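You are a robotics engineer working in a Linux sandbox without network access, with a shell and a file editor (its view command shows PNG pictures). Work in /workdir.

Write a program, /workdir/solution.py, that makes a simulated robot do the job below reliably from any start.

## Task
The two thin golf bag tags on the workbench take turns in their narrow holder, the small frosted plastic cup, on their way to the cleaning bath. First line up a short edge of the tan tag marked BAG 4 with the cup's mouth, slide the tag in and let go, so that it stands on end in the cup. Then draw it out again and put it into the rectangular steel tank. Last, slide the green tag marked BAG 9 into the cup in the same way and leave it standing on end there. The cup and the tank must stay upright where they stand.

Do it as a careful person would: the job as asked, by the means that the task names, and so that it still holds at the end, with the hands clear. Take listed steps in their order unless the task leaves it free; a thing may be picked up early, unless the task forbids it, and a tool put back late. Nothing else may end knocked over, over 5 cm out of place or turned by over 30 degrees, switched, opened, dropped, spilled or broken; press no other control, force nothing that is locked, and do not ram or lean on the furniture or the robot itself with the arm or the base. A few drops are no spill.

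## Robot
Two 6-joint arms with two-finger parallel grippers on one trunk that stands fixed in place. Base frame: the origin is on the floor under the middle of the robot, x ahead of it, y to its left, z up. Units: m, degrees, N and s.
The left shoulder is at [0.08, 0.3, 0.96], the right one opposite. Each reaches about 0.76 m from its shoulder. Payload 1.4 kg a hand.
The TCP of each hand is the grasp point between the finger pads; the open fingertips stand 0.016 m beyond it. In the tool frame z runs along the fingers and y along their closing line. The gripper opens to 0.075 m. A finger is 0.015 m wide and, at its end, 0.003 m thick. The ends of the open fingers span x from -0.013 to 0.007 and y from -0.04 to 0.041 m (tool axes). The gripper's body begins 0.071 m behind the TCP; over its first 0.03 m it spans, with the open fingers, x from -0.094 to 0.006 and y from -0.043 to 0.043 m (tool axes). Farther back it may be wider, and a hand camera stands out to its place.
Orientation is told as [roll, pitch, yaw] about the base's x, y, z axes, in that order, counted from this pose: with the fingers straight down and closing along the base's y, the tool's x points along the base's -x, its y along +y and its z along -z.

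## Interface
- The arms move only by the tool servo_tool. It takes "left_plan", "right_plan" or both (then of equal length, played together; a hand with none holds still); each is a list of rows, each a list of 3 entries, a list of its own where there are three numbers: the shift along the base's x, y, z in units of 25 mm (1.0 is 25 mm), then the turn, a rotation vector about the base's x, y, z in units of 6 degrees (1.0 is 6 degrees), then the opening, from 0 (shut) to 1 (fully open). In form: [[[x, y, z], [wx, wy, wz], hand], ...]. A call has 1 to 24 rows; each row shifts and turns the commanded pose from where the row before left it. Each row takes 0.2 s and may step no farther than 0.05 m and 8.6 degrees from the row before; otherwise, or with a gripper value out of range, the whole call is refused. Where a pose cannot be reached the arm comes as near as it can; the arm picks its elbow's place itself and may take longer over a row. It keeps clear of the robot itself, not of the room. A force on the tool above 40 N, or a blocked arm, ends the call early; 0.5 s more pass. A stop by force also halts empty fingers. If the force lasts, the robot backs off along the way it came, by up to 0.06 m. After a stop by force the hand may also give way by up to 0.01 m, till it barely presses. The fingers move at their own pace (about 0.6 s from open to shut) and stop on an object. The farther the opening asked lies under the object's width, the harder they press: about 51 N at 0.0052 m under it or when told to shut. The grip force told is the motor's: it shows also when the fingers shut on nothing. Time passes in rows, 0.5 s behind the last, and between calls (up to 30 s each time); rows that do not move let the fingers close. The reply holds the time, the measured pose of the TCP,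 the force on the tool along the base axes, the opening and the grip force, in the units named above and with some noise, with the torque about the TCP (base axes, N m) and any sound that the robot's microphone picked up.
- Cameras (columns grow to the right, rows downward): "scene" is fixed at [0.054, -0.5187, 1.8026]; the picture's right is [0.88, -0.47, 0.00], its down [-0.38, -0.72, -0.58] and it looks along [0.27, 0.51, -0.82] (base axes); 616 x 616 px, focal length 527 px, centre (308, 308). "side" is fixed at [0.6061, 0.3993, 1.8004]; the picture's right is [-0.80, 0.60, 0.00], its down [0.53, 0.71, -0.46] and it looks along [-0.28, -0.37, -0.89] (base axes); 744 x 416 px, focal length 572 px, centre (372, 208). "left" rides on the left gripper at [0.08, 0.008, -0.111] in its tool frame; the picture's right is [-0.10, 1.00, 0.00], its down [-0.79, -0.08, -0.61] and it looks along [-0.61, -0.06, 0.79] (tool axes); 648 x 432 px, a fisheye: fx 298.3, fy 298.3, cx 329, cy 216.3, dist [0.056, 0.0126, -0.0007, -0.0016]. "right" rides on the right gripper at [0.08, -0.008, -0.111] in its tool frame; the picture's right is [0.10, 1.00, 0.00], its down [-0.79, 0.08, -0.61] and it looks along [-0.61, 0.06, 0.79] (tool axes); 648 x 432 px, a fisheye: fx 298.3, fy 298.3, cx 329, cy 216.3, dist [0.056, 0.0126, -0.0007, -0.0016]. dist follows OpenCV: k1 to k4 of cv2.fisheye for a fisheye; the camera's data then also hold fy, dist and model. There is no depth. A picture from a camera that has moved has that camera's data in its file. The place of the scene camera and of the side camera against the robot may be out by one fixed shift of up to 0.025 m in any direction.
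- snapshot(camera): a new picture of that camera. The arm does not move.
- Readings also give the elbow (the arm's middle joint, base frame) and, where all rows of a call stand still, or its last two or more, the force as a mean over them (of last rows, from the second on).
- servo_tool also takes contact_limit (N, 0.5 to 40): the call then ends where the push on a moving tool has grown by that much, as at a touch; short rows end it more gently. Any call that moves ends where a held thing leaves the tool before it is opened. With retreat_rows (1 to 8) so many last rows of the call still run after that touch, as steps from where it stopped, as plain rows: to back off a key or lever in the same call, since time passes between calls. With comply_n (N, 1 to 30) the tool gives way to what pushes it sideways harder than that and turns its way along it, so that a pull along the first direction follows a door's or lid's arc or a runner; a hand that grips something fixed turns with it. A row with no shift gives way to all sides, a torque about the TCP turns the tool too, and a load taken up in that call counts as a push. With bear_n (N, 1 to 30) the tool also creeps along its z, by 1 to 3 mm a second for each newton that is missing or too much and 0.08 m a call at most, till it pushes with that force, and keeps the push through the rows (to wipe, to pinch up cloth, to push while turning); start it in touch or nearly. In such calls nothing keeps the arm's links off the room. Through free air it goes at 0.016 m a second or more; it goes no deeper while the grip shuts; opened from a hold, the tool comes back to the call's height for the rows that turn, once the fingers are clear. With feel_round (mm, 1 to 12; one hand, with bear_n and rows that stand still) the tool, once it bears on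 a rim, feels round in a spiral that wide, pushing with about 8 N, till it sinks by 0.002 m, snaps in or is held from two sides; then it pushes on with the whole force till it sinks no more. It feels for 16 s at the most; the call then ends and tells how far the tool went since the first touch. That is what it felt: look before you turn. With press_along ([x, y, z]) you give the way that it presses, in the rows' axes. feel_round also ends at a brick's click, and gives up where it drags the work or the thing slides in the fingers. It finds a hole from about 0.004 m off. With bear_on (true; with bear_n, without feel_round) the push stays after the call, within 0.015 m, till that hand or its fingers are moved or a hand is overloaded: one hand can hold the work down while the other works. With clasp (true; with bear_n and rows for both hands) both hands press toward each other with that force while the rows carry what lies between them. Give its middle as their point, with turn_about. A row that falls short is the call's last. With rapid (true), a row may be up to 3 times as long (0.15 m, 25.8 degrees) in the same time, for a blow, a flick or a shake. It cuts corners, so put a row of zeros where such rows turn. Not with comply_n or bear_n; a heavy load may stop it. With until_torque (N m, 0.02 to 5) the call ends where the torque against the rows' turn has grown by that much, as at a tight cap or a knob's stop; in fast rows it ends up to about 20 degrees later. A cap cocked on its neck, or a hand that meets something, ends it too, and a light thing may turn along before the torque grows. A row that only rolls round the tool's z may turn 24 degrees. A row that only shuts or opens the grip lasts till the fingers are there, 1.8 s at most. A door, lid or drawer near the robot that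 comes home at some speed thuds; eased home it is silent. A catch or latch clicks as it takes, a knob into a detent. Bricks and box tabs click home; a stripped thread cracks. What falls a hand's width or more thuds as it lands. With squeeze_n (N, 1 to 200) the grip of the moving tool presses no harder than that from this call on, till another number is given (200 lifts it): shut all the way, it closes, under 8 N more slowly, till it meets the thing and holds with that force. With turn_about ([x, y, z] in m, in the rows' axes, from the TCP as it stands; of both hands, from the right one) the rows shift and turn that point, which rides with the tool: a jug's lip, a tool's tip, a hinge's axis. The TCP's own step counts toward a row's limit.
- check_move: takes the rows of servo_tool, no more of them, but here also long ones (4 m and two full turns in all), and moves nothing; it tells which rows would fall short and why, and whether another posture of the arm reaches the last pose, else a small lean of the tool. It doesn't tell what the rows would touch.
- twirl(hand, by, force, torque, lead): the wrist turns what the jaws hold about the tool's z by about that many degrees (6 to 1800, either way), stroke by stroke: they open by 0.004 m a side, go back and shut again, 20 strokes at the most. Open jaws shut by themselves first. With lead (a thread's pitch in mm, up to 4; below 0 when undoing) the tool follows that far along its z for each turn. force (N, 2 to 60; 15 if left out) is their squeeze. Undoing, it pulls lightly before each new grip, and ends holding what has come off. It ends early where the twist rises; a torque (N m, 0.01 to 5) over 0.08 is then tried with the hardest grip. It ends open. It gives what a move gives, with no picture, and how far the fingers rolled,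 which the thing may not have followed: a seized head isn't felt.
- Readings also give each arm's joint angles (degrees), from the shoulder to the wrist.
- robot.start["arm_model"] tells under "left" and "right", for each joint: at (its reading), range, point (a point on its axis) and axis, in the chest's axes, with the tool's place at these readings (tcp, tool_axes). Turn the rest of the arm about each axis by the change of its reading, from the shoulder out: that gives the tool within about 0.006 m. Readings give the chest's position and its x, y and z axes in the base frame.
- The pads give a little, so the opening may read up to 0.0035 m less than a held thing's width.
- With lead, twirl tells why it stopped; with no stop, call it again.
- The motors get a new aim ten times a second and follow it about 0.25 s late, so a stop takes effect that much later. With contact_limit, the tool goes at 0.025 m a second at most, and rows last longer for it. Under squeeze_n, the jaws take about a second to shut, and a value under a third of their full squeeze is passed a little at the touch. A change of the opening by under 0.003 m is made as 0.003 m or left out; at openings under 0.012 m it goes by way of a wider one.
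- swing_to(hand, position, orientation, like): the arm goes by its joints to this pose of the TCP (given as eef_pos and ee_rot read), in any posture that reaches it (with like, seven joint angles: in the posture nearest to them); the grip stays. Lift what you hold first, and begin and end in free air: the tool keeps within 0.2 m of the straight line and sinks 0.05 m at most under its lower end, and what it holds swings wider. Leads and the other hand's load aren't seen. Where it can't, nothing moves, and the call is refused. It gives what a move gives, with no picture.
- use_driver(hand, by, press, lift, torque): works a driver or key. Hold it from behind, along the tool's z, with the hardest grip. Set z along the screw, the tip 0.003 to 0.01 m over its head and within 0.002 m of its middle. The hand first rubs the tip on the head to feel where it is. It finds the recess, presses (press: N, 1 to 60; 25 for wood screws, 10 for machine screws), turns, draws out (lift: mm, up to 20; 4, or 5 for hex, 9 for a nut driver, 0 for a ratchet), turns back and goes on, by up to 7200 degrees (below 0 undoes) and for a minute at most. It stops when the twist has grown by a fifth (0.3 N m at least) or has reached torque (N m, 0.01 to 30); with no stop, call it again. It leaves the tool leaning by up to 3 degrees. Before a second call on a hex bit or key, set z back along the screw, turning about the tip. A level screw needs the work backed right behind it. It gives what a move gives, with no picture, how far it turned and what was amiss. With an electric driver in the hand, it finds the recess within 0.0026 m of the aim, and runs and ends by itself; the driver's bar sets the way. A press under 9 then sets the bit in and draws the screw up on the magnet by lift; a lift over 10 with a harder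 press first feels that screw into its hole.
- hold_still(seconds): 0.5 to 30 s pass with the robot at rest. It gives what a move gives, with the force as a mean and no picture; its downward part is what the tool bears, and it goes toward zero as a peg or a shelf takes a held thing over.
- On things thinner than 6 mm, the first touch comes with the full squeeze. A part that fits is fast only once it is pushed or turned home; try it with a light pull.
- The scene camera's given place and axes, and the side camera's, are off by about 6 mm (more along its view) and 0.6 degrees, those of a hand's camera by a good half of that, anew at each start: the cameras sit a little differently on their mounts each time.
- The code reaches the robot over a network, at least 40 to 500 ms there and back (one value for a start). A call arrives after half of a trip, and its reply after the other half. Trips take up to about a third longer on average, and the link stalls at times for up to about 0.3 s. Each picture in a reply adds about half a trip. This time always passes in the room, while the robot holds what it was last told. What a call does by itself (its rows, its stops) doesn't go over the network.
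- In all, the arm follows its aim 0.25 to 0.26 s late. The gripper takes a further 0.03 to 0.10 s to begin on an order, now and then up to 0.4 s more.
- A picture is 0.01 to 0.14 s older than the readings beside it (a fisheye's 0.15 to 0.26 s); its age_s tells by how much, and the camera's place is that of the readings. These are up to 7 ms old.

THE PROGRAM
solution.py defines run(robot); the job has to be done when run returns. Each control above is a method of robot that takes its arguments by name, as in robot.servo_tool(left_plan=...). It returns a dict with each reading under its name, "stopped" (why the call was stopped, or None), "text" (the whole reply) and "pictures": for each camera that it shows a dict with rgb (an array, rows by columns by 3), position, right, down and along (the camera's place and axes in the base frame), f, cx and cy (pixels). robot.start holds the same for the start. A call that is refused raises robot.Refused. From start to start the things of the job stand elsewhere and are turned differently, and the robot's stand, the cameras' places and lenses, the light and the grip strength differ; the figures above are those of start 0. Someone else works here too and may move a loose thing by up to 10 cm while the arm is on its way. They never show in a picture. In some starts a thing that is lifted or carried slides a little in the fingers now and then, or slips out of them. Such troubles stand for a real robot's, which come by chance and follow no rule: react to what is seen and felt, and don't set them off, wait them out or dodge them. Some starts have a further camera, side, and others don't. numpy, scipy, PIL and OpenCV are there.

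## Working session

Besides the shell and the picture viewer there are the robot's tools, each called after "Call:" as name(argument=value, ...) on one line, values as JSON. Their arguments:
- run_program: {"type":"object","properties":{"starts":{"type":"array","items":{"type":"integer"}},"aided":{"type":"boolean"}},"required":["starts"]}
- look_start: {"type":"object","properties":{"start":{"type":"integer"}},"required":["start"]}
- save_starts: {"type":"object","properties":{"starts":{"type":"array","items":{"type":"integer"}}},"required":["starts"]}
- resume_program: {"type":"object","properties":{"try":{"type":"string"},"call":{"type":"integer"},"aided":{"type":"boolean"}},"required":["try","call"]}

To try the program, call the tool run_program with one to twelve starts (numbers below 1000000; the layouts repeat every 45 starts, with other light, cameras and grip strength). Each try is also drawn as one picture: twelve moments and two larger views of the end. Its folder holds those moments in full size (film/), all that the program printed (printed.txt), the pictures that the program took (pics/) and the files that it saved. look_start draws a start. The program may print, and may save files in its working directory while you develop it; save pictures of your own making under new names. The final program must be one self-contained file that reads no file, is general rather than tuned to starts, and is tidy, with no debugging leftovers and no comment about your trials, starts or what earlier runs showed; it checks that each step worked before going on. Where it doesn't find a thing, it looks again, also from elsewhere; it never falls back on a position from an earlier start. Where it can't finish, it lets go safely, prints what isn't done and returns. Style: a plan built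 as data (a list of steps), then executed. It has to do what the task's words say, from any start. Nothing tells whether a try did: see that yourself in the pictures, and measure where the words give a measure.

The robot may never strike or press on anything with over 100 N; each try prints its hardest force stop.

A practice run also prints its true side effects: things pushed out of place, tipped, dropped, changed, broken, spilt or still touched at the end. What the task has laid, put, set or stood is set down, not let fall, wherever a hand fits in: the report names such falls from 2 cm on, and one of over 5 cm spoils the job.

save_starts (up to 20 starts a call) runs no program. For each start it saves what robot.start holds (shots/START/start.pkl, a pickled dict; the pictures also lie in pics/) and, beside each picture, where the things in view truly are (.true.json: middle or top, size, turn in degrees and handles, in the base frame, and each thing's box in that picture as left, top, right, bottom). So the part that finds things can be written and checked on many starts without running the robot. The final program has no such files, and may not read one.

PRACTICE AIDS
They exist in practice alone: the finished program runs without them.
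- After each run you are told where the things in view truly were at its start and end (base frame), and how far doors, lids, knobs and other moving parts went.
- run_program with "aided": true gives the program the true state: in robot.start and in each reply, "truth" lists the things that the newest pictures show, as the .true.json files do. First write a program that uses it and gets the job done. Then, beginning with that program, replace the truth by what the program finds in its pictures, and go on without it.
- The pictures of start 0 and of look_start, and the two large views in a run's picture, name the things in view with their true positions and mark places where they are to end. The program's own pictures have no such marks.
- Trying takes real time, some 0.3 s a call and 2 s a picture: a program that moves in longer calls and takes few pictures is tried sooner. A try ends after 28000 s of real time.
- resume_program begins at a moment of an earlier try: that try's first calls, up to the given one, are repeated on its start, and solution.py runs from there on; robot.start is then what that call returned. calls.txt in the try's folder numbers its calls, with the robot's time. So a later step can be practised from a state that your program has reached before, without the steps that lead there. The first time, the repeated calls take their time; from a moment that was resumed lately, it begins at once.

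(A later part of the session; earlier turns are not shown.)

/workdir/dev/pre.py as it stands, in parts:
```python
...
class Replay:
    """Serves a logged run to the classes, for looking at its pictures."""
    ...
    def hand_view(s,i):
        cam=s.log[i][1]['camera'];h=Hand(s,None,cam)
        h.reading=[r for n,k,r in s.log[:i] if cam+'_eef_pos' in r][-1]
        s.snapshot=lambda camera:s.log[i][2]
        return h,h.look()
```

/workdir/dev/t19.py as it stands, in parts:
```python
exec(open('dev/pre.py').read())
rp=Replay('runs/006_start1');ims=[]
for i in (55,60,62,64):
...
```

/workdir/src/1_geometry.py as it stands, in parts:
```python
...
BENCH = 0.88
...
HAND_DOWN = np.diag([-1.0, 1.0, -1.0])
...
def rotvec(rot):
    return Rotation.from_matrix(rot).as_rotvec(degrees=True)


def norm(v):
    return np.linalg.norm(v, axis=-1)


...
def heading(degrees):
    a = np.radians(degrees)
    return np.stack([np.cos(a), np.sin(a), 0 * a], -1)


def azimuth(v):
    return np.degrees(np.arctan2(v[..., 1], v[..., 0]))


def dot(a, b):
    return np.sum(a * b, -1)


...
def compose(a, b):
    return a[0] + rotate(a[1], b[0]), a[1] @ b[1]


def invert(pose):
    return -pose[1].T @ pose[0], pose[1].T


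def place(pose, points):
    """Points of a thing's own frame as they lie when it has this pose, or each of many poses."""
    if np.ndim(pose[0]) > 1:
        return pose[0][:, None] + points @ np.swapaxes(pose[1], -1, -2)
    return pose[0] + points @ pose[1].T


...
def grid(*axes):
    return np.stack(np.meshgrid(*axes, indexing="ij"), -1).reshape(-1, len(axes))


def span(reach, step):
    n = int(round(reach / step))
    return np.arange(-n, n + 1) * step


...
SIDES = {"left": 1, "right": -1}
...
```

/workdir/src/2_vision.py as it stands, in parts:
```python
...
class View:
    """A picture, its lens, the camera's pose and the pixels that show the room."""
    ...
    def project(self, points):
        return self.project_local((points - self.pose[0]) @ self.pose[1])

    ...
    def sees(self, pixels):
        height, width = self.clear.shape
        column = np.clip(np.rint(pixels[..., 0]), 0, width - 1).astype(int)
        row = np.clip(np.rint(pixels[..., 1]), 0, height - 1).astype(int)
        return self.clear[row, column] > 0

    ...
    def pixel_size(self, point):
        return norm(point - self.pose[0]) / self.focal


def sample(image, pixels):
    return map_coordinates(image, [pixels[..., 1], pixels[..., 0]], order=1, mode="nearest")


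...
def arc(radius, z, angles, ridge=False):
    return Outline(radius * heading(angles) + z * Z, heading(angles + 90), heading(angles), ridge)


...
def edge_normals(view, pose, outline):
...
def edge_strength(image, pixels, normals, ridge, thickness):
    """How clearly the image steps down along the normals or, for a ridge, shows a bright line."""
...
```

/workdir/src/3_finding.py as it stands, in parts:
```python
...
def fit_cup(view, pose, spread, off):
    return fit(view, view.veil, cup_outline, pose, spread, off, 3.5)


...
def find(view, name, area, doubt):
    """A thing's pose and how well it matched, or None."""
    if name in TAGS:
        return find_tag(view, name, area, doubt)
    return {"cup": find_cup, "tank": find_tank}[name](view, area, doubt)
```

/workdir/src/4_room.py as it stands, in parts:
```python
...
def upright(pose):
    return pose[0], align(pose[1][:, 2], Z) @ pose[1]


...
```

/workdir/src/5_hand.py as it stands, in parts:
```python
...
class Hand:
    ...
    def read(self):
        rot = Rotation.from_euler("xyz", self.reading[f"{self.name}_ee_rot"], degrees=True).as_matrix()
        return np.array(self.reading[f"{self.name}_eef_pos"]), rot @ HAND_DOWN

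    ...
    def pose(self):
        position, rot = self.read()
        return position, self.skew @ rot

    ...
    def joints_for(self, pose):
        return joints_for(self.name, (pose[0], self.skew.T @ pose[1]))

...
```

View /workdir/dev/v.png

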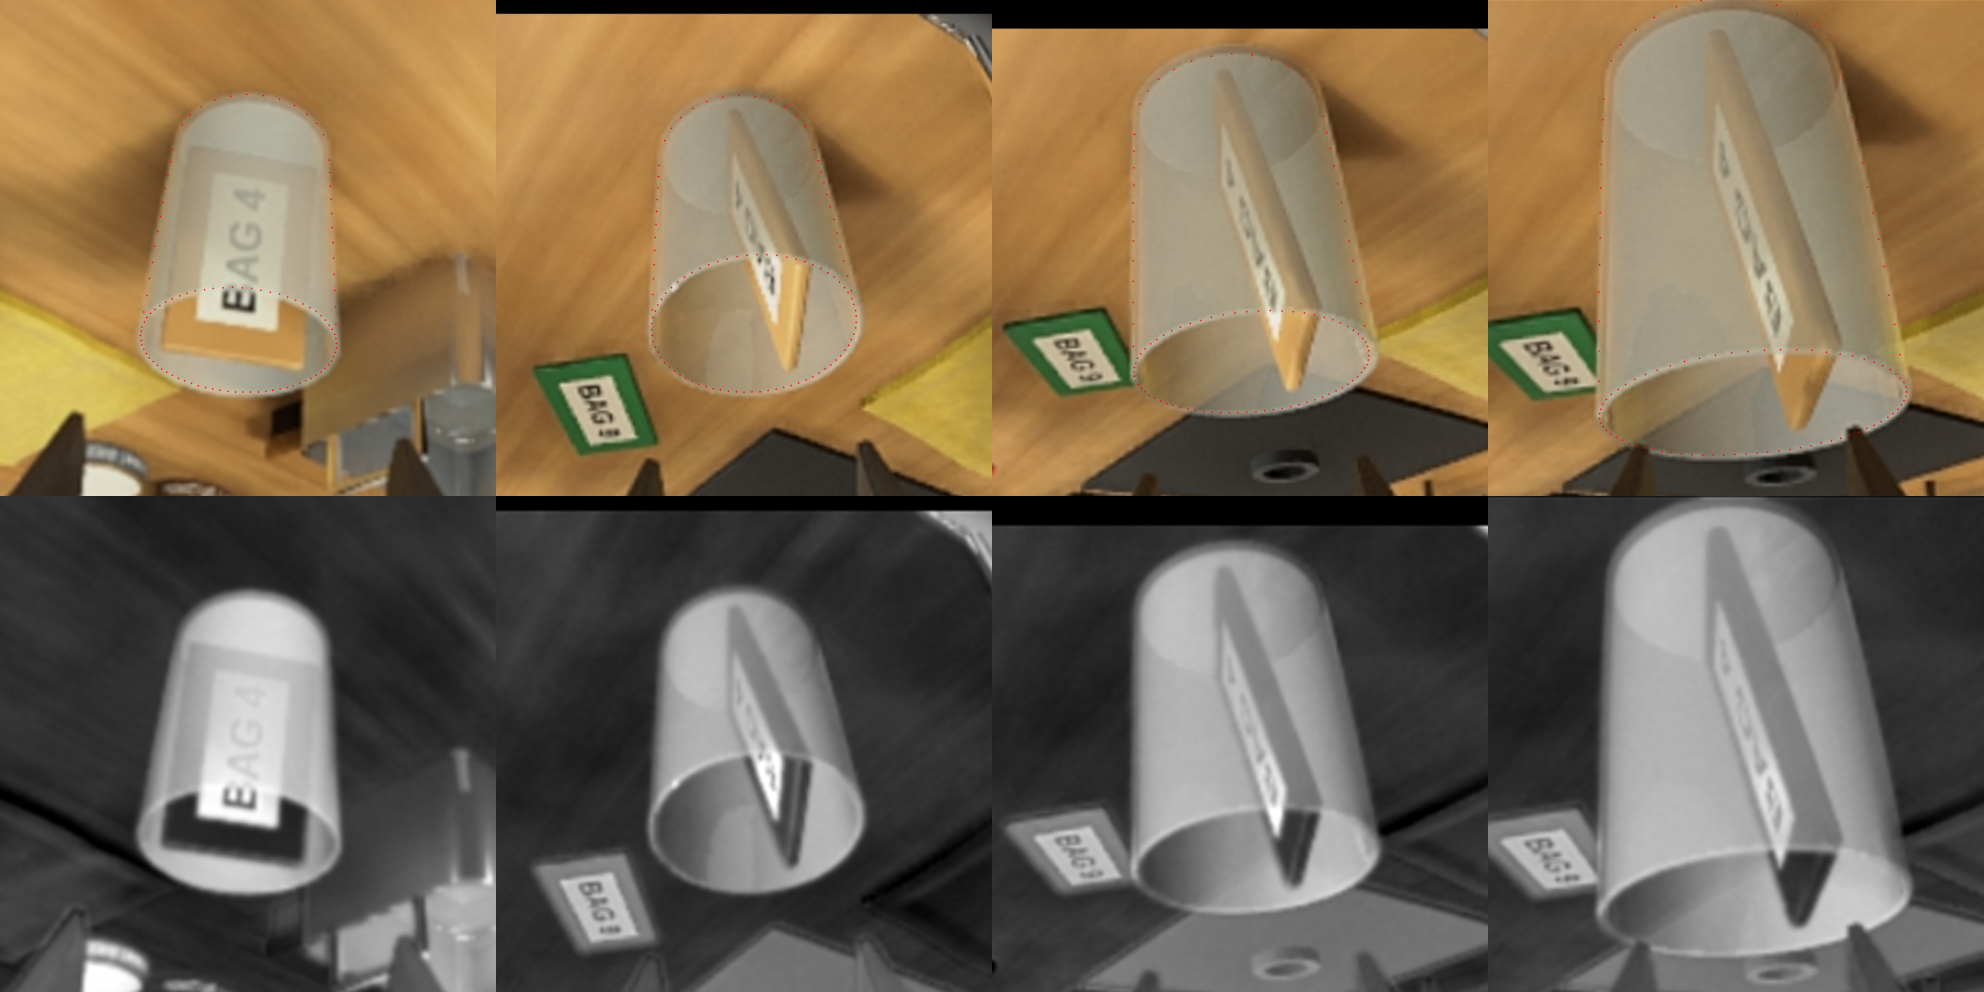

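```bash
cd /workdir; cat > dev/t20.py <<'EOF'
exec(open('dev/pre.py').read())
from scipy.optimize import least_squares
rp=Replay('runs/006_start1');V=[]
for i in (55,60,62,64):
    h,v=rp.hand_view(i)
    p=find(v,'cup',(np.array([.446,.069,BENCH]),(.04,.04)),(.015,4))[0]
    V.append([v,fit_cup(v,p,[.01]*3+[4]*3,.008)[0]])
A=np.arange(0,360,3.)
par=np.array([.0315,.0280,.004])
def shape(par): return arc(par[0],.09,A,True)+arc(par[1],par[2],A)
for it in range(4):
    obs=[]
    for v,p in V:
        o=shape(par);px,n=edge_normals(v,p,o);offs=span(2.5 if it<2 else 1.5,.1)
        pr=edge_strength(v.veil,px+offs[:,None,None]*n,n,o.ridge,max(1.5,.002/v.pixel_size(p[0]+.09*Z)))
        s=pr.max(0);pk=offs[pr.argmax(0)];obs.append((px+pk[:,None]*n,n,(s>4)&v.sees(px)))
    def res(x):
        r=[]
        for k,((v,p),(t,n,ok)) in enumerate(zip(V,obs)):
            q=(p[0]+x[2+6*k:5+6*k]*1e-3,Rotation.from_rotvec(x[5+6*k:8+6*k],degrees=True).as_matrix()@p[1])
            r.append((dot(v.project(place(q,shape([par[0]+x[0]*1e-3,par[1]+x[1]*1e-3,par[2]]).points))-t,n))*ok);r.append(x[7+6*k:8+6*k])
        return np.concatenate(r)
    s=least_squares(res,np.zeros(26),loss='cauchy',f_scale=.3);x=s.x
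    par[:2]+=x[:2]*1e-3
    for k in range(4): p=V[k][1];V[k][1]=(p[0]+x[2+6*k:5+6*k]*1e-3,Rotation.from_rotvec(x[5+6*k:8+6*k],degrees=True).as_matrix()@p[1])
    print(par*1000,np.median(abs(s.fun[s.fun!=0])),[o[2].sum() for o in obs])
for v,p in V: print(p[0]*1000,rotvec(upright(p)[1]@p[1].T))
import matplotlib;matplotlib.use('Agg');import matplotlib.pyplot as plt
fig,ax=plt.subplots(3,4,figsize=(19,11))
for k,(v,p) in enumerate(V):
    eye=place(invert(p),v.pose[0]);f=azimuth(eye);g=np.degrees(np.arccos(.031/norm(eye[:2])));rs=np.arange(.022,.037,.0002)
    for s in (1,-1):
        for z in (.02,.045,.07):
            ax[0,k].plot(rs*1000,sample(v.veil,v.project(place(p,rs[:,None]*heading(f+s*g)+z*Z))),label=f'{s} {z}')
    for a in (0,45,-45,135,180,-135):
        ax[1,k].plot(rs*1000,sample(v.veil,v.project(place(p,rs[:,None]*heading(f+a)+.004*Z))),label=f'{a}')
    for a in (0,60,-60,90,-90,120,180):
        ax[2,k].plot(rs*1000,sample(v.veil,v.project(place(p,rs[:,None]*heading(f+a)+.09*Z))),label=f'{a}')
for a in ax.flat:a.grid()
for a in ax[:,0]:a.legend()
plt.tight_layout();plt.savefig('dev/v.png',dpi=90)
EOF
python3 dev/t20.py
```

```text
[31.222 27.385  4.   ] 0.20399214931398432 [np.int64(198), np.int64(209), np.int64(204), np.int64(190)]
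[31.081 27.367  4.   ] 0.20373432788138823 [np.int64(196), np.int64(210), np.int64(197), np.int64(188)]
[31.079 27.373  4.   ] 0.2021023799295617 [np.int64(196), np.int64(210), np.int64(197), np.int64(186)]
[31.099 27.385  4.   ] 0.20030827249596578 [np.int64(196), np.int64(210), np.int64(197), np.int64(186)]
[439.099  62.036 884.272] [-0.332 -2.142 -0.   ]
[444.707  62.421 886.704] [ 1.905  0.443 -0.   ]
[444.963  65.5   887.433] [ 1.724  0.785 -0.   ]
[444.104  64.208 886.296] [ 1.711  0.789 -0.   ]Traceback (most recent call last):
  File "/workdir/dev/t20.py", line 28, in <module>
    import matplotlib;matplotlib.use('Agg');import matplotlib.pyplot as plt
    ^^^^^^^^^^^^^^^^^
ModuleNotFoundError: No module named 'matplotlib'
```

View /workdir/dev/v.png

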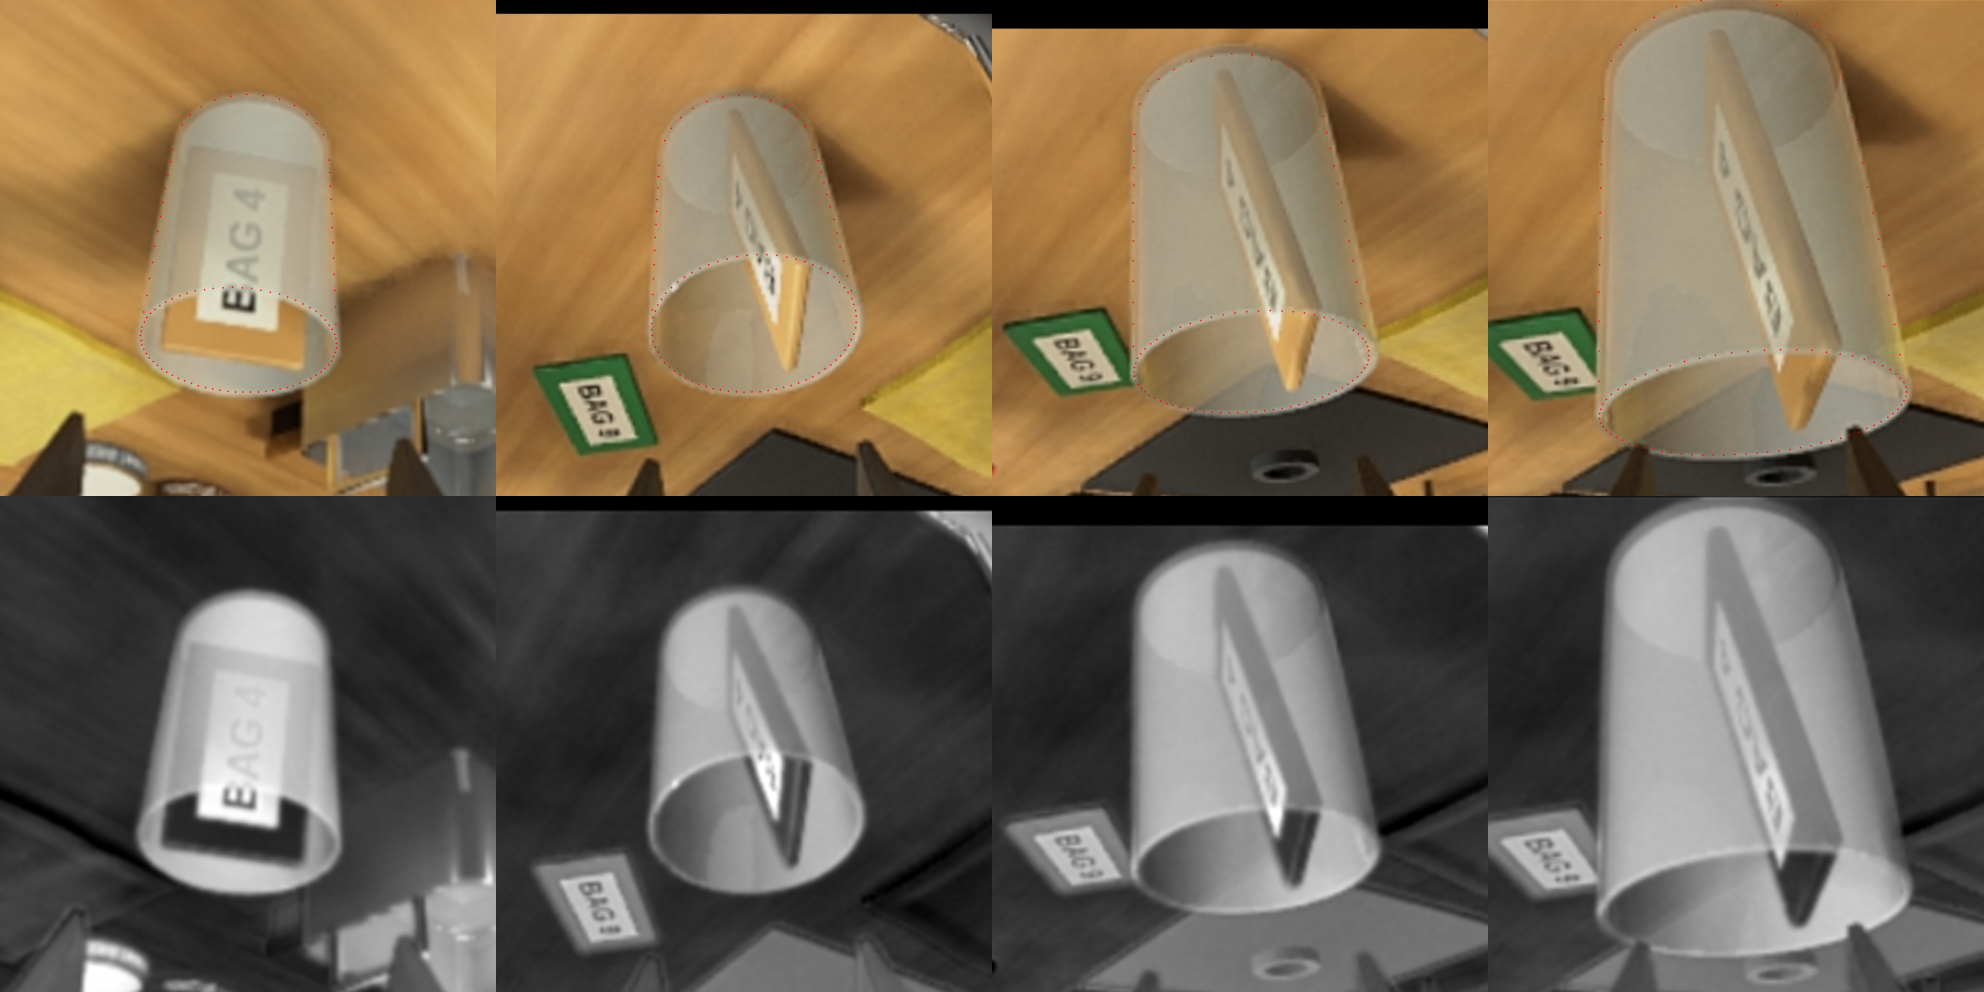

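```bash
cd /workdir; python3 - <<'EOF'
s=open('dev/t20.py').read()
s=s[:s.index('import matplotlib')]
s+='''
rs=np.arange(.025,.0355,.0005);np.set_printoptions(precision=0,linewidth=250)
print('r',(rs*1e4).round().astype(int))
for k,(v,p) in enumerate(V):
    if k in(1,2):continue
    eye=place(invert(p),v.pose[0]);f=azimuth(eye);g=np.degrees(np.arccos(.031/norm(eye[:2])))
    for s in (1,-1):
        for z in (.02,.045,.07):
            print('flank',s,z,sample(v.veil,v.project(place(p,rs[:,None]*heading(f+s*g)+z*Z))).round().astype(int))
    for a in (0,45,-45,135,180,-135):
        print('floor',a,sample(v.veil,v.project(place(p,rs[:,None]*heading(f+a)+.004*Z))).round().astype(int))
    for a in (0,60,-60,90,-90,120,180):
        print('rim',a,sample(v.veil,v.project(place(p,rs[:,None]*heading(f+a)+.09*Z))).round().astype(int))
'''
open('dev/t20.py','w').write(s)
EOF
python3 dev/t20.py | tail -42
```

```text
[444.707  62.421 886.704] [ 1.905  0.443 -0.   ]
[444.963  65.5   887.433] [ 1.724  0.785 -0.   ]
[444.104  64.208 886.296] [ 1.711  0.789 -0.   ]
r [250 255 260 265 270 275 280 285 290 295 300 305 310 315 320 325 330 335 340 345 350]
flank 1 0.02 [ 37  36  34  31  28  25  21  16  10   1  -6 -12 -14 -15 -15 -15 -15 -15 -15 -16 -16]
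flank 1 0.045 [ 43  43  41  38  35  32  28  24  20  14   7  -1  -9 -13 -16 -16 -16 -16 -16 -16 -16]
flank 1 0.07 [ 46  46  45  43  40  37  34  30  26  21  16  10   3  -4 -10 -14 -16 -17 -17 -17 -17]
flank -1 0.02 [ 42  39  36  32  27  22  15   8  -1  -9 -14 -19 -21 -22 -23 -24 -24 -24 -24 -24 -23]
flank -1 0.045 [ 49  47  44  41  37  32  26  19  13   5  -2 -10 -17 -20 -22 -22 -22 -21 -21 -21 -20]
flank -1 0.07 [ 54  53  51  49  47  45  42  40  36  32  26  17   8  -1  -8 -14 -15 -16 -16 -15 -15]
floor 0 [ 41  36  32  26  20  13   5  -3  -9 -14 -17 -19 -20 -21 -21 -21 -22 -22 -22 -22 -22]
floor 45 [ 36  29  22  16  11   6   0  -6 -11 -15 -16 -17 -18 -18 -18 -18 -17 -17 -17 -18 -18]
floor -45 [ 43  37  30  24  17   9   1  -6 -11 -15 -16 -18 -18 -19 -19 -19 -19 -19 -18 -18 -18]
floor 135 [45 45 45 44 44 43 43 42 42 41 41 41 40 40 40 39 39 38 38 37 37]
floor 180 [63 64 64 65 66 66 66 65 65 64 64 64 64 65 66 67 67 68 68 69 69]
floor -135 [53 53 53 53 53 52 52 52 52 51 51 51 50 50 50 49 49 48 48 48 47]
rim 0 [54 53 53 53 52 52 54 55 58 62 65 69 72 73 75 76 77 78 78 78 77]
rim 60 [-10  -3   7  19  28  35  39  40  42  43  44  44  42  36  29  21  13   4  -4 -11 -15]
rim -60 [38 39 39 37 35 33 33 34 37 42 48 52 53 52 47 41 32 22 10  0 -6]
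rim 90 [ 28  36  41  42  42  40  37  35  33  32  31  30  27  21  11   1  -9 -15 -20 -21 -22]
rim -90 [ 36  35  33  30  27  24  22  21  21  24  27  30  29  25  18   7  -3  -8 -11 -13 -12]
rim 120 [ 54  54  53  53  53  53  53  53  53  52  52  51  50  45  39  29  17   4  -8 -18 -26]
rim 180 [64 64 63 63 63 63 62 62 62 62 62 61 59 57 56 53 47 42 36 30 24]
flank 1 0.02 [ 41  40  38  36  33  28  21  15  10   3  -7 -16 -19 -21 -21 -20 -20 -21 -21 -21 -21]
flank 1 0.045 [ 44  43  42  41  39  37  33  26  19  13   7  -2 -11 -19 -21 -22 -21 -21 -21 -20 -20]
flank 1 0.07 [49 48 48 47 45 43 41 38 33 24 19 18 13  2 -5 -8 -5  4 14 23 26]
flank -1 0.02 [ 24  22  20  17  15  13  11  11  12  10   2  -9 -16 -16 -16 -16 -16 -16 -16 -16 -15]
flank -1 0.045 [ 28  27  25  23  20  17  15  13  13  12  11   6  -2 -10 -15 -16 -17 -17 -17 -18 -18]
flank -1 0.07 [ 32  31  29  28  26  24  20  17  14  12   9   7   5  -1 -10 -18 -21 -22 -21 -20 -19]
floor 0 [46 46 45 42 37 30 23 19 16 16 16 17 17 17 17 17 17 17 17 17 18]
floor 45 [ 53  52  51  48  42  33  26  22  19  14   7  -2 -10 -13 -15 -16 -16 -16 -16 -17 -17]
floor -45 [ 29  29  27  25  19  10   3  -3  -6  -9 -12 -15 -17 -19 -19 -20 -20 -21 -21 -21 -21]
floor 135 [56 56 55 54 53 51 50 48 48 48 47 47 47 48 48 48 48 47 47 47 47]
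floor 180 [55 55 55 55 55 55 55 54 54 54 53 52 51 51 50 50 50 51 52 53 54]
floor -135 [37 37 37 37 38 40 41 41 41 41 40 40 39 39 38 38 38 38 38 37 37]
rim 0 [36 36 36 36 36 36 38 40 43 47 50 53 53 53 51 49 48 48 48 48 47]
rim 60 [ -2  -3  -4  -5  -5  -6  -7  -5   1  13  30  44  47  40  28  20  13   1 -10 -11 -11]
rim -60 [ 53  53  53  52  51  50  50  50  48  47  44  39  34  28  22  16   8   0 -10 -18 -17]
rim 90 [ -1  -1  -2  -4  -5  -5  -4  -2  -1   1   5  10  12  11   8   2  -5  -9 -10 -10  -8]
rim -90 [ 60  59  58  56  55  54  52  50  48  47  47  48  49  47  37  19   1  -6  -9 -11 -10]
rim 120 [19 18 18 17 17 16 15 14 11  7  3  0  0  4  8 12 12 10  8  6  4]
rim 180 [48 48 48 48 49 49 50 51 51 52 53 53 54 55 52 49 46 43 40 37 34]
```

```bash
cd /workdir; cat > dev/jl.py <<'EOF'
exec(open('dev/pre.py').read())
def rd(r,a): return np.array(r[a+'_eef_pos']),Rotation.from_euler('xyz',r[a+'_ee_rot'],degrees=True).as_matrix()@HAND_DOWN
def joint_log(run):
    log=pickle.load(open(run+'/log.pkl','rb'));out=[]
    aim={a:rd(log[0][2],a) for a in SIDES};last={a:joints_for(a,aim[a]) for a in SIDES};lastc=dict(last)
    for i,(n,k,r) in enumerate(log):
        for a in SIDES:
            if a+'_plan' in k:
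                p,R=aim[a]
                for x in k[a+'_plan']: p=p+np.array(x[0])*.025;R=Rotation.from_rotvec(np.array(x[1])*6,degrees=True).as_matrix()@R
                aim[a]=p,R;c=joints_for(a,aim[a]);q=joints_for(a,rd(r,a))
                out.append((i,a,c-lastc[a],q-last[a],c-q,q,r['clock'],len(k[a+'_plan'])));last[a]=q;lastc[a]=c
                if r['stopped']: aim[a]=rd(r,a)
    return out
if __name__=='__main__':
    f=lambda v:' '.join(f'{x:6.2f}' for x in v)
    lo,hi=(int(sys.argv[2]),int(sys.argv[3])) if len(sys.argv)>2 else (0,9999)
    for i,a,dc,dq,lag,q,t,n in joint_log(sys.argv[1]):
        if lo<=i<=hi: print(f'{i:3d}',a[0],'dc',f(np.clip(dc,-99,99)),'| dq',f(np.clip(dq,-99,99)),'| lag',f(lag),'|',n,t)
EOF
python3 dev/jl.py runs/006_start1
```

```text
  1 l dc  38.11 -34.75  16.64 -20.26 -11.40 -13.78 | dq  38.17 -34.35  16.05 -19.59 -11.26 -13.61 | lag  -0.05  -0.40   0.59  -0.68  -0.14  -0.17 | 8 13.2
  2 r dc  70.95  28.54 -34.32  -3.99   0.32 -35.85 | dq  71.01  28.03 -33.93  -3.66   0.65 -35.72 | lag  -0.06   0.52  -0.39  -0.32  -0.32  -0.14 | 18 17.6
  4 r dc -19.53  -2.32  26.89 -10.04  19.82 -77.24 | dq -19.52  -0.94  26.00  -9.96  19.11 -77.00 | lag  -0.06  -0.87   0.49  -0.40   0.39  -0.37 | 15 21.7
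  6 r dc  -0.39   2.55   5.54  -7.84   1.00   0.59 | dq  -0.44   1.15   5.72  -7.99   0.97   0.31 | lag  -0.01   0.53   0.31  -0.25   0.42  -0.09 | 5 23.9
  7 r dc  -0.10   0.52   0.34  -0.23   0.41  -0.00 | dq   0.00   0.84   0.27  -0.07   0.38  -0.01 | lag  -0.11   0.21   0.38  -0.41   0.44  -0.08 | 2 24.9
  8 r dc  -0.10  -0.33   0.08  -0.16   0.03   0.01 | dq  -0.21  -0.03   0.04  -0.19   0.25   0.13 | lag  -0.01  -0.08   0.43  -0.38   0.23  -0.20 | 2 25.9
  9 r dc   0.10  -0.30   0.04   0.03  -0.22  -0.12 | dq   0.07   0.02  -0.03   0.02  -0.00   0.03 | lag   0.02  -0.40   0.50  -0.37   0.01  -0.35 | 2 27.0
 10 r dc   0.03  -0.32   0.07   0.01  -0.22  -0.15 | dq   0.03  -0.15   0.30  -0.24  -0.08  -0.43 | lag   0.03  -0.57   0.28  -0.12  -0.13  -0.07 | 2 28.0
 12 r dc   0.34   1.41   0.16  -1.11  -0.35   0.10 | dq   0.24   0.20   0.57  -0.97  -0.16   0.08 | lag   0.13   0.64  -0.13  -0.27  -0.31  -0.05 | 2 29.5
 13 r dc   0.13   0.64  -0.14  -0.26  -0.31  -0.05 | dq   0.01   0.69  -0.04  -0.53   0.08   0.03 | lag   0.25   0.59  -0.23   0.00  -0.69  -0.14 | 2 30.5
 15 r dc   0.22  -0.17   0.71  -0.74  -0.03  -0.11 | dq   0.02  -0.06   0.11  -0.26  -0.06   0.00 | lag   0.45   0.48   0.37  -0.48  -0.66  -0.25 | 2 32.0
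 16 r dc   0.45   0.23  -0.16   0.31  -0.66  -0.25 | dq   0.15  -0.04  -0.02   0.06  -0.31  -0.32 | lag   0.75   0.74   0.23  -0.23  -1.02  -0.18 | 2 33.0
 17 r dc   0.00   0.14   0.26  -0.40   0.00   0.00 | dq   0.03   0.02   0.00   0.01  -0.01   0.08 | lag   0.73   0.87   0.48  -0.63  -1.01  -0.26 | 2 34.1
 18 r dc   0.00   0.00   0.00   0.00   0.00   0.00 | dq   0.15   0.05   0.06   0.32  -0.09  -0.09 | lag   0.57   0.82   0.42  -0.95  -0.92  -0.17 | 3 35.5
 19 r dc   0.00  -2.62  -7.63  10.25   0.00   0.00 | dq   0.24  -0.98  -6.87   9.10  -0.57   0.11 | lag   0.33  -0.82  -0.34   0.20  -0.35  -0.27 | 6 37.3
 21 r dc  23.86 -26.47   9.33 -31.27  -4.69  91.29 | dq  24.09 -26.69   8.61 -30.57  -4.86  90.67 | lag   0.09  -0.60   0.38  -0.51  -0.17   0.35 | 20 42.5
 23 r dc   4.75  -1.15  14.24 -38.58 -18.29 -16.28 | dq   4.77  -2.07  14.36 -38.82 -18.29 -15.67 | lag   0.08   0.32   0.27  -0.27  -0.17  -0.26 | 8 45.3
 24 r dc   0.07   0.42   2.69  -3.11  -0.06  -0.02 | dq   0.18   0.03   2.91  -3.03  -0.17  -0.06 | lag  -0.03   0.71   0.05  -0.35  -0.06  -0.23 | 3 46.5
 25 r dc  -0.10   0.49  -0.57   0.49   0.00  -0.20 | dq  -0.07   0.59   0.01   0.10   0.03  -0.26 | lag  -0.06   0.61  -0.53   0.03  -0.09  -0.17 | 2 47.6
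 26 r dc  -0.03  -0.10  -0.57   0.38  -0.03   0.06 | dq  -0.04   0.19  -0.72   0.63  -0.05  -0.03 | lag  -0.04   0.32  -0.39  -0.21  -0.07  -0.08 | 2 48.6
 27 r dc   0.01  -0.29   0.15  -0.25   0.02   0.09 | dq  -0.13  -0.06   0.11  -0.15   0.21   0.06 | lag   0.10   0.09  -0.35  -0.31  -0.26  -0.05 | 2 49.7
 28 r dc   0.14  -0.23   0.04  -0.10  -0.19   0.03 | dq   0.13   0.02  -0.01  -0.41  -0.14  -0.01 | lag   0.10  -0.16  -0.30   0.00  -0.32  -0.00 | 2 50.7
 30 r dc  -1.00   6.29  -4.34  -2.66   1.46  -0.84 | dq  -0.56   5.67  -3.92  -2.04   0.71  -0.82 | lag  -0.33   0.46  -0.72  -0.62   0.43  -0.03 | 4 52.5
 31 r dc  -0.32   0.37  -0.61  -0.63   0.43  -0.04 | dq  -0.27   0.40  -1.06  -0.17   0.26  -0.04 | lag  -0.38   0.43  -0.27  -1.08   0.61  -0.03 | 2 53.5
 32 r dc  -0.06  -0.05   0.46  -0.46   0.18   0.00 | dq  -0.15   0.01  -0.03  -0.72   0.62   0.02 | lag  -0.29   0.37   0.22  -0.82   0.16  -0.05 | 2 54.6
 33 r dc   0.09  -0.06   0.49   0.26  -0.45  -0.01 | dq  -0.05  -0.09   0.44  -0.23  -0.25   0.04 | lag  -0.15   0.40   0.27  -0.33  -0.03  -0.09 | 2 55.6
 34 r dc   0.14   0.03   0.05   0.49  -0.19  -0.05 | dq   0.10   0.10   0.30   0.42  -0.17  -0.01 | lag  -0.11   0.34   0.03  -0.26  -0.06  -0.12 | 2 56.7
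 36 r dc   0.27   2.14   3.53  -4.94  -0.49   0.51 | dq   0.25   1.92   3.07  -4.12  -0.50   0.37 | lag  -0.09   0.55   0.49  -1.08  -0.05   0.01 | 4 58.5
 37 r dc   0.06   0.22   0.38  -0.63  -0.20  -0.05 | dq  -0.06   0.17   0.49  -0.76   0.05   0.03 | lag   0.03   0.61   0.38  -0.96  -0.30  -0.07 | 2 59.5
 39 r dc  -0.07   2.24   3.86  -5.50   0.41   0.13 | dq  -0.07   2.48   3.68  -5.57   0.09  -0.01 | lag   0.02   0.37   0.56  -0.89   0.02   0.07 | 4 61.5
 40 r dc   0.11  -0.33   0.26   0.10  -0.06   0.04 | dq   0.13  -0.08   0.50  -0.01  -0.12  -0.02 | lag  -0.00   0.12   0.31  -0.78   0.08   0.13 | 2 62.5
 41 r dc  -0.02  -0.25  -0.24   0.11   0.06   0.06 | dq   0.02  -0.01  -0.02   0.03  -0.03   0.07 | lag  -0.04  -0.12   0.09  -0.71   0.17   0.12 | 2 63.6
 42 r dc  -0.04  -0.24  -0.23   0.08   0.09  -0.01 | dq   0.02  -0.01   0.00  -0.19  -0.02  -0.02 | lag  -0.10  -0.34  -0.13  -0.44   0.28   0.13 | 2 64.6
 43 r dc  -0.06  -0.22  -0.23   0.27   0.11   0.01 | dq   0.01  -0.00  -0.05   0.05  -0.01  -0.00 | lag  -0.18  -0.56  -0.31  -0.22   0.41   0.14 | 2 65.7
 45 r dc  -0.09  -0.03   7.82 -10.94   0.38  -1.07 | dq  -0.20  -0.02   7.24 -10.85   0.52  -0.67 | lag  -0.07  -0.57   0.27  -0.31   0.27  -0.25 | 3 67.3
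 46 r dc  -0.07  -0.56   0.26  -0.31   0.27  -0.26 | dq   0.00  -0.38   0.46  -0.46   0.25  -0.38 | lag  -0.14  -0.74   0.07  -0.16   0.29  -0.13 | 2 68.3
 47 r dc  -0.07  -0.18  -0.20   0.15   0.03   0.13 | dq  -0.07  -0.11   0.01   0.09   0.07  -0.01 | lag  -0.13  -0.81  -0.14  -0.11   0.25   0.01 | 2 69.4
 48 r dc   0.00  -0.07  -0.21   0.05  -0.05   0.14 | dq   0.02  -0.30   0.03  -0.02   0.05   0.14 | lag  -0.15  -0.58  -0.38  -0.03   0.15   0.01 | 2 70.4
 50 r dc   0.00   0.00   0.00   0.00   0.00   0.00 | dq   0.01   0.01  -0.04   0.04  -0.11  -0.00 | lag  -0.16  -0.59  -0.34  -0.07   0.27   0.01 | 3 72.3
 52 r dc   0.00  -3.32  -5.85   9.18   0.00   0.00 | dq  -0.07  -3.34  -5.36   8.40   0.15   0.05 | lag  -0.10  -0.57  -0.83   0.71   0.12  -0.04 | 5 74.3
 54 r dc  -0.27  17.11 -52.61  76.98   2.03  -0.35 | dq  -0.29  15.26 -51.42  76.51   1.99   0.01 | lag  -0.07   1.28  -2.02   1.17   0.16  -0.40 | 7 76.6
 56 r dc -46.86 -62.03  46.02   8.06   4.23   4.90 | dq -47.00 -60.78  43.76   8.97   4.15   4.62 | lag   0.07   0.03   0.24   0.27   0.24  -0.12 | 15 80.6
 59 l dc -64.78  45.30 -33.46  -1.20   0.10  -6.41 | dq -64.86  44.40 -32.48  -1.64  -0.09  -6.23 | lag   0.03   0.50  -0.39  -0.23   0.05  -0.34 | 16 85.0
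 61 l dc   2.86 -14.13  29.65 -29.50  -6.76   1.29 | dq   2.69 -13.15  28.83 -29.30  -6.49   0.66 | lag   0.20  -0.48   0.43  -0.43  -0.22   0.29 | 4 86.8
 63 l dc  -2.78   7.88  -1.69  -6.83   1.87   2.15 | dq  -2.53   6.84  -0.31  -6.82   1.48   2.32 | lag  -0.05   0.57  -0.94  -0.44   0.17   0.12 | 3 88.3
```

```bash
cd /workdir; python3 dev/jl.py runs/004_start0; python3 dev/jl.py runs/005_start1 | head -30; cat > dev/t21.py <<'EOF'
exec(open('dev/pre.py').read())
def rd(r,a): return np.array(r[a+'_eef_pos']),Rotation.from_euler('xyz',r[a+'_ee_rot'],degrees=True).as_matrix()@HAND_DOWN
log=pickle.load(open(sys.argv[1]+'/log.pkl','rb'))
m={a:compose(invert(rd(log[0][2],a)),View(log[0][2]['pictures'][a]).pose) for a in SIDES}
for i,(n,k,r) in enumerate(log):
    if n=='snapshot' and k['camera'] in SIDES:
        a=k['camera'];last=[x for _,_,x in log[:i] if a+'_eef_pos' in x][-1]
        p=compose(View(r['pictures'][a]).pose,invert(m[a]));q=rd(last,a)
        print(i,(p[0]-q[0])*1000,rotvec(p[1]@q[1].T),r['pictures'][a].get('age_s'))
print(log[1][2].keys(),log[1][2]['pictures'].keys(),log[3][2].keys(),log[3][2]['pictures']['right'].keys());print(log[1][2]['text'])
EOF
python3 dev/t21.py runs/006_start1; head -20 runs/006_start1/calls.txt
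```

```text
3 [ 0.673 -0.659  0.204] [ 0.054 -0.1   -0.04 ] 0.234
5 [0.527 0.703 0.277] [ 0.05   0.041 -0.018] 0.232
11 [0.267 0.651 0.249] [-0.019  0.007 -0.007] 0.239
14 [0.347 0.753 0.329] [-0.031 -0.002 -0.014] 0.24
20 [0.397 0.588 0.429] [-0.009  0.086  0.006] 0.228
22 [ 0.766 -0.91  -0.899] [ 0.032 -0.043 -0.112] 0.215
29 [ 0.526 -0.701 -0.873] [ 0.04  -0.005 -0.096] 0.223
35 [ 0.568 -0.753 -0.934] [ 0.093 -0.049 -0.017] 0.224
38 [ 1.056 -0.627 -1.033] [ 0.069 -0.008 -0.09 ] 0.232
44 [ 0.718 -0.809 -1.03 ] [ 0.061 -0.001 -0.079] 0.233
49 [ 0.817 -0.587 -1.054] [ 0.046  0.009 -0.17 ] 0.237
51 [ 0.793 -0.5   -0.973] [ 0.077 -0.019 -0.081] 0.214
53 [ 0.775 -0.679 -1.123] [ 0.071  0.    -0.127] 0.231
55 [ 0.669 -1.035 -0.385] [ 0.057 -0.031 -0.027] 0.225
60 [-0.773 -0.201  0.473] [ 0.031 -0.054  0.026] 0.231
62 [-0.685 -0.124  0.599] [-0.026 -0.031  0.046] 0.258
64 [-0.808 -0.293  0.43 ] [-0.026  0.021 -0.067] 0.248
dict_keys(['stopped', 'text', 'clock', 'left_eef_pos', 'left_ee_rot', 'left_contact_force', 'left_moment', 'left_gripper_width', 'left_gripper_force', 'left_joint angles', 'left_elbow', 'right_eef_pos', 'right_ee_rot', 'right_contact_force', 'right_moment', 'right_gripper_width', 'right_gripper_force', 'right_joint angles', 'right_elbow', "left joints allow a turn about the tool's z of", 'chest position', 'chest axes', 'truth', 'pictures']) dict_keys([]) dict_keys(['stopped', 'text', 'taken', 'truth', 'pictures']) dict_keys(['position', 'right', 'down', 'along', 'f', 'cx', 'cy', 'fy', 'dist', 'model', 'age_s', 'rgb'])
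clock: 13.2
left_eef_pos: [0.2492, 0.42, 1.1006]
left_ee_rot: [-0.2, -39.5, 20.4]
left_contact_force: [1.1, 0.2, 3.0]
left_moment: [0.01, 0.09, 0.06]
left_gripper_width: 0.075
left_gripper_force: 0.1
left_joint angles: [-38.1, -29.5, 0.0, 103.5, 67.9, 78.6, -13.9]
left_elbow: [-0.027, 0.2319, 1.19]
right_eef_pos: [0.2368, -0.4627, 1.0345]
right_ee_rot: [-0.4, 0.0, -0.3]
right_contact_force: [-0.1, -0.7, -0.1]
right_moment: [0.01, 0.03, -0.01]
right_gripper_width: 0.075
right_gripper_force: 0.1
right_joint angles: [-36.2, 1.4, 0.0, 90.8, 87.6, 90.3, -35.9]
right_elbow: [0.081, -0.3159, 1.2241]
left joints allow a turn about the tool's z of: [110.0, -150.0]
chest position: [0.0, 0.0001, 0.9601]
chest axes: [[1.0, 0.0, 0.0], [0.0, 1.0, 0.0], [0.0, 0.0, 1.0]]
1 13.2 s servo_tool
2 17.6 s servo_tool
3 17.7 s snapshot
4 21.7 s servo_tool
5 21.9 s snapshot
6 23.9 s servo_tool
7 24.9 s servo_tool
8 25.9 s servo_tool
9 27.0 s servo_tool
10 28.0 s servo_tool
11 28.2 s snapshot
12 29.5 s servo_tool
13 30.5 s servo_tool
14 30.7 s snapshot
15 32.0 s servo_tool
16 33.0 s servo_tool
17 34.1 s servo_tool
18 35.5 s servo_tool
19 37.3 s servo_tool
20 37.5 s snapshotTraceback (most recent call last):
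  File "/workdir/dev/jl.py", line 18, in <module>
    for i,a,dc,dq,lag,q,t,n in joint_log(sys.argv[1]):
                               ~~~~~~~~~^^^^^^^^^^^^^
  File "/workdir/dev/jl.py", line 5, in joint_log
    aim={a:rd(log[0][2],a) for a in SIDES};last={a:joints_for(a,aim[a]) for a in SIDES};lastc=dict(last)
              ~~~~~~^^^
IndexError: tuple index out of range
Traceback (most recent call last):
  File "/workdir/dev/jl.py", line 18, in <module>
    for i,a,dc,dq,lag,q,t,n in joint_log(sys.argv[1]):
                               ~~~~~~~~~^^^^^^^^^^^^^
  File "/workdir/dev/jl.py", line 5, in joint_log
    aim={a:rd(log[0][2],a) for a in SIDES};last={a:joints_for(a,aim[a]) for a in SIDES};lastc=dict(last)
              ~~~~~~^^^
IndexError: tuple index out of range
```

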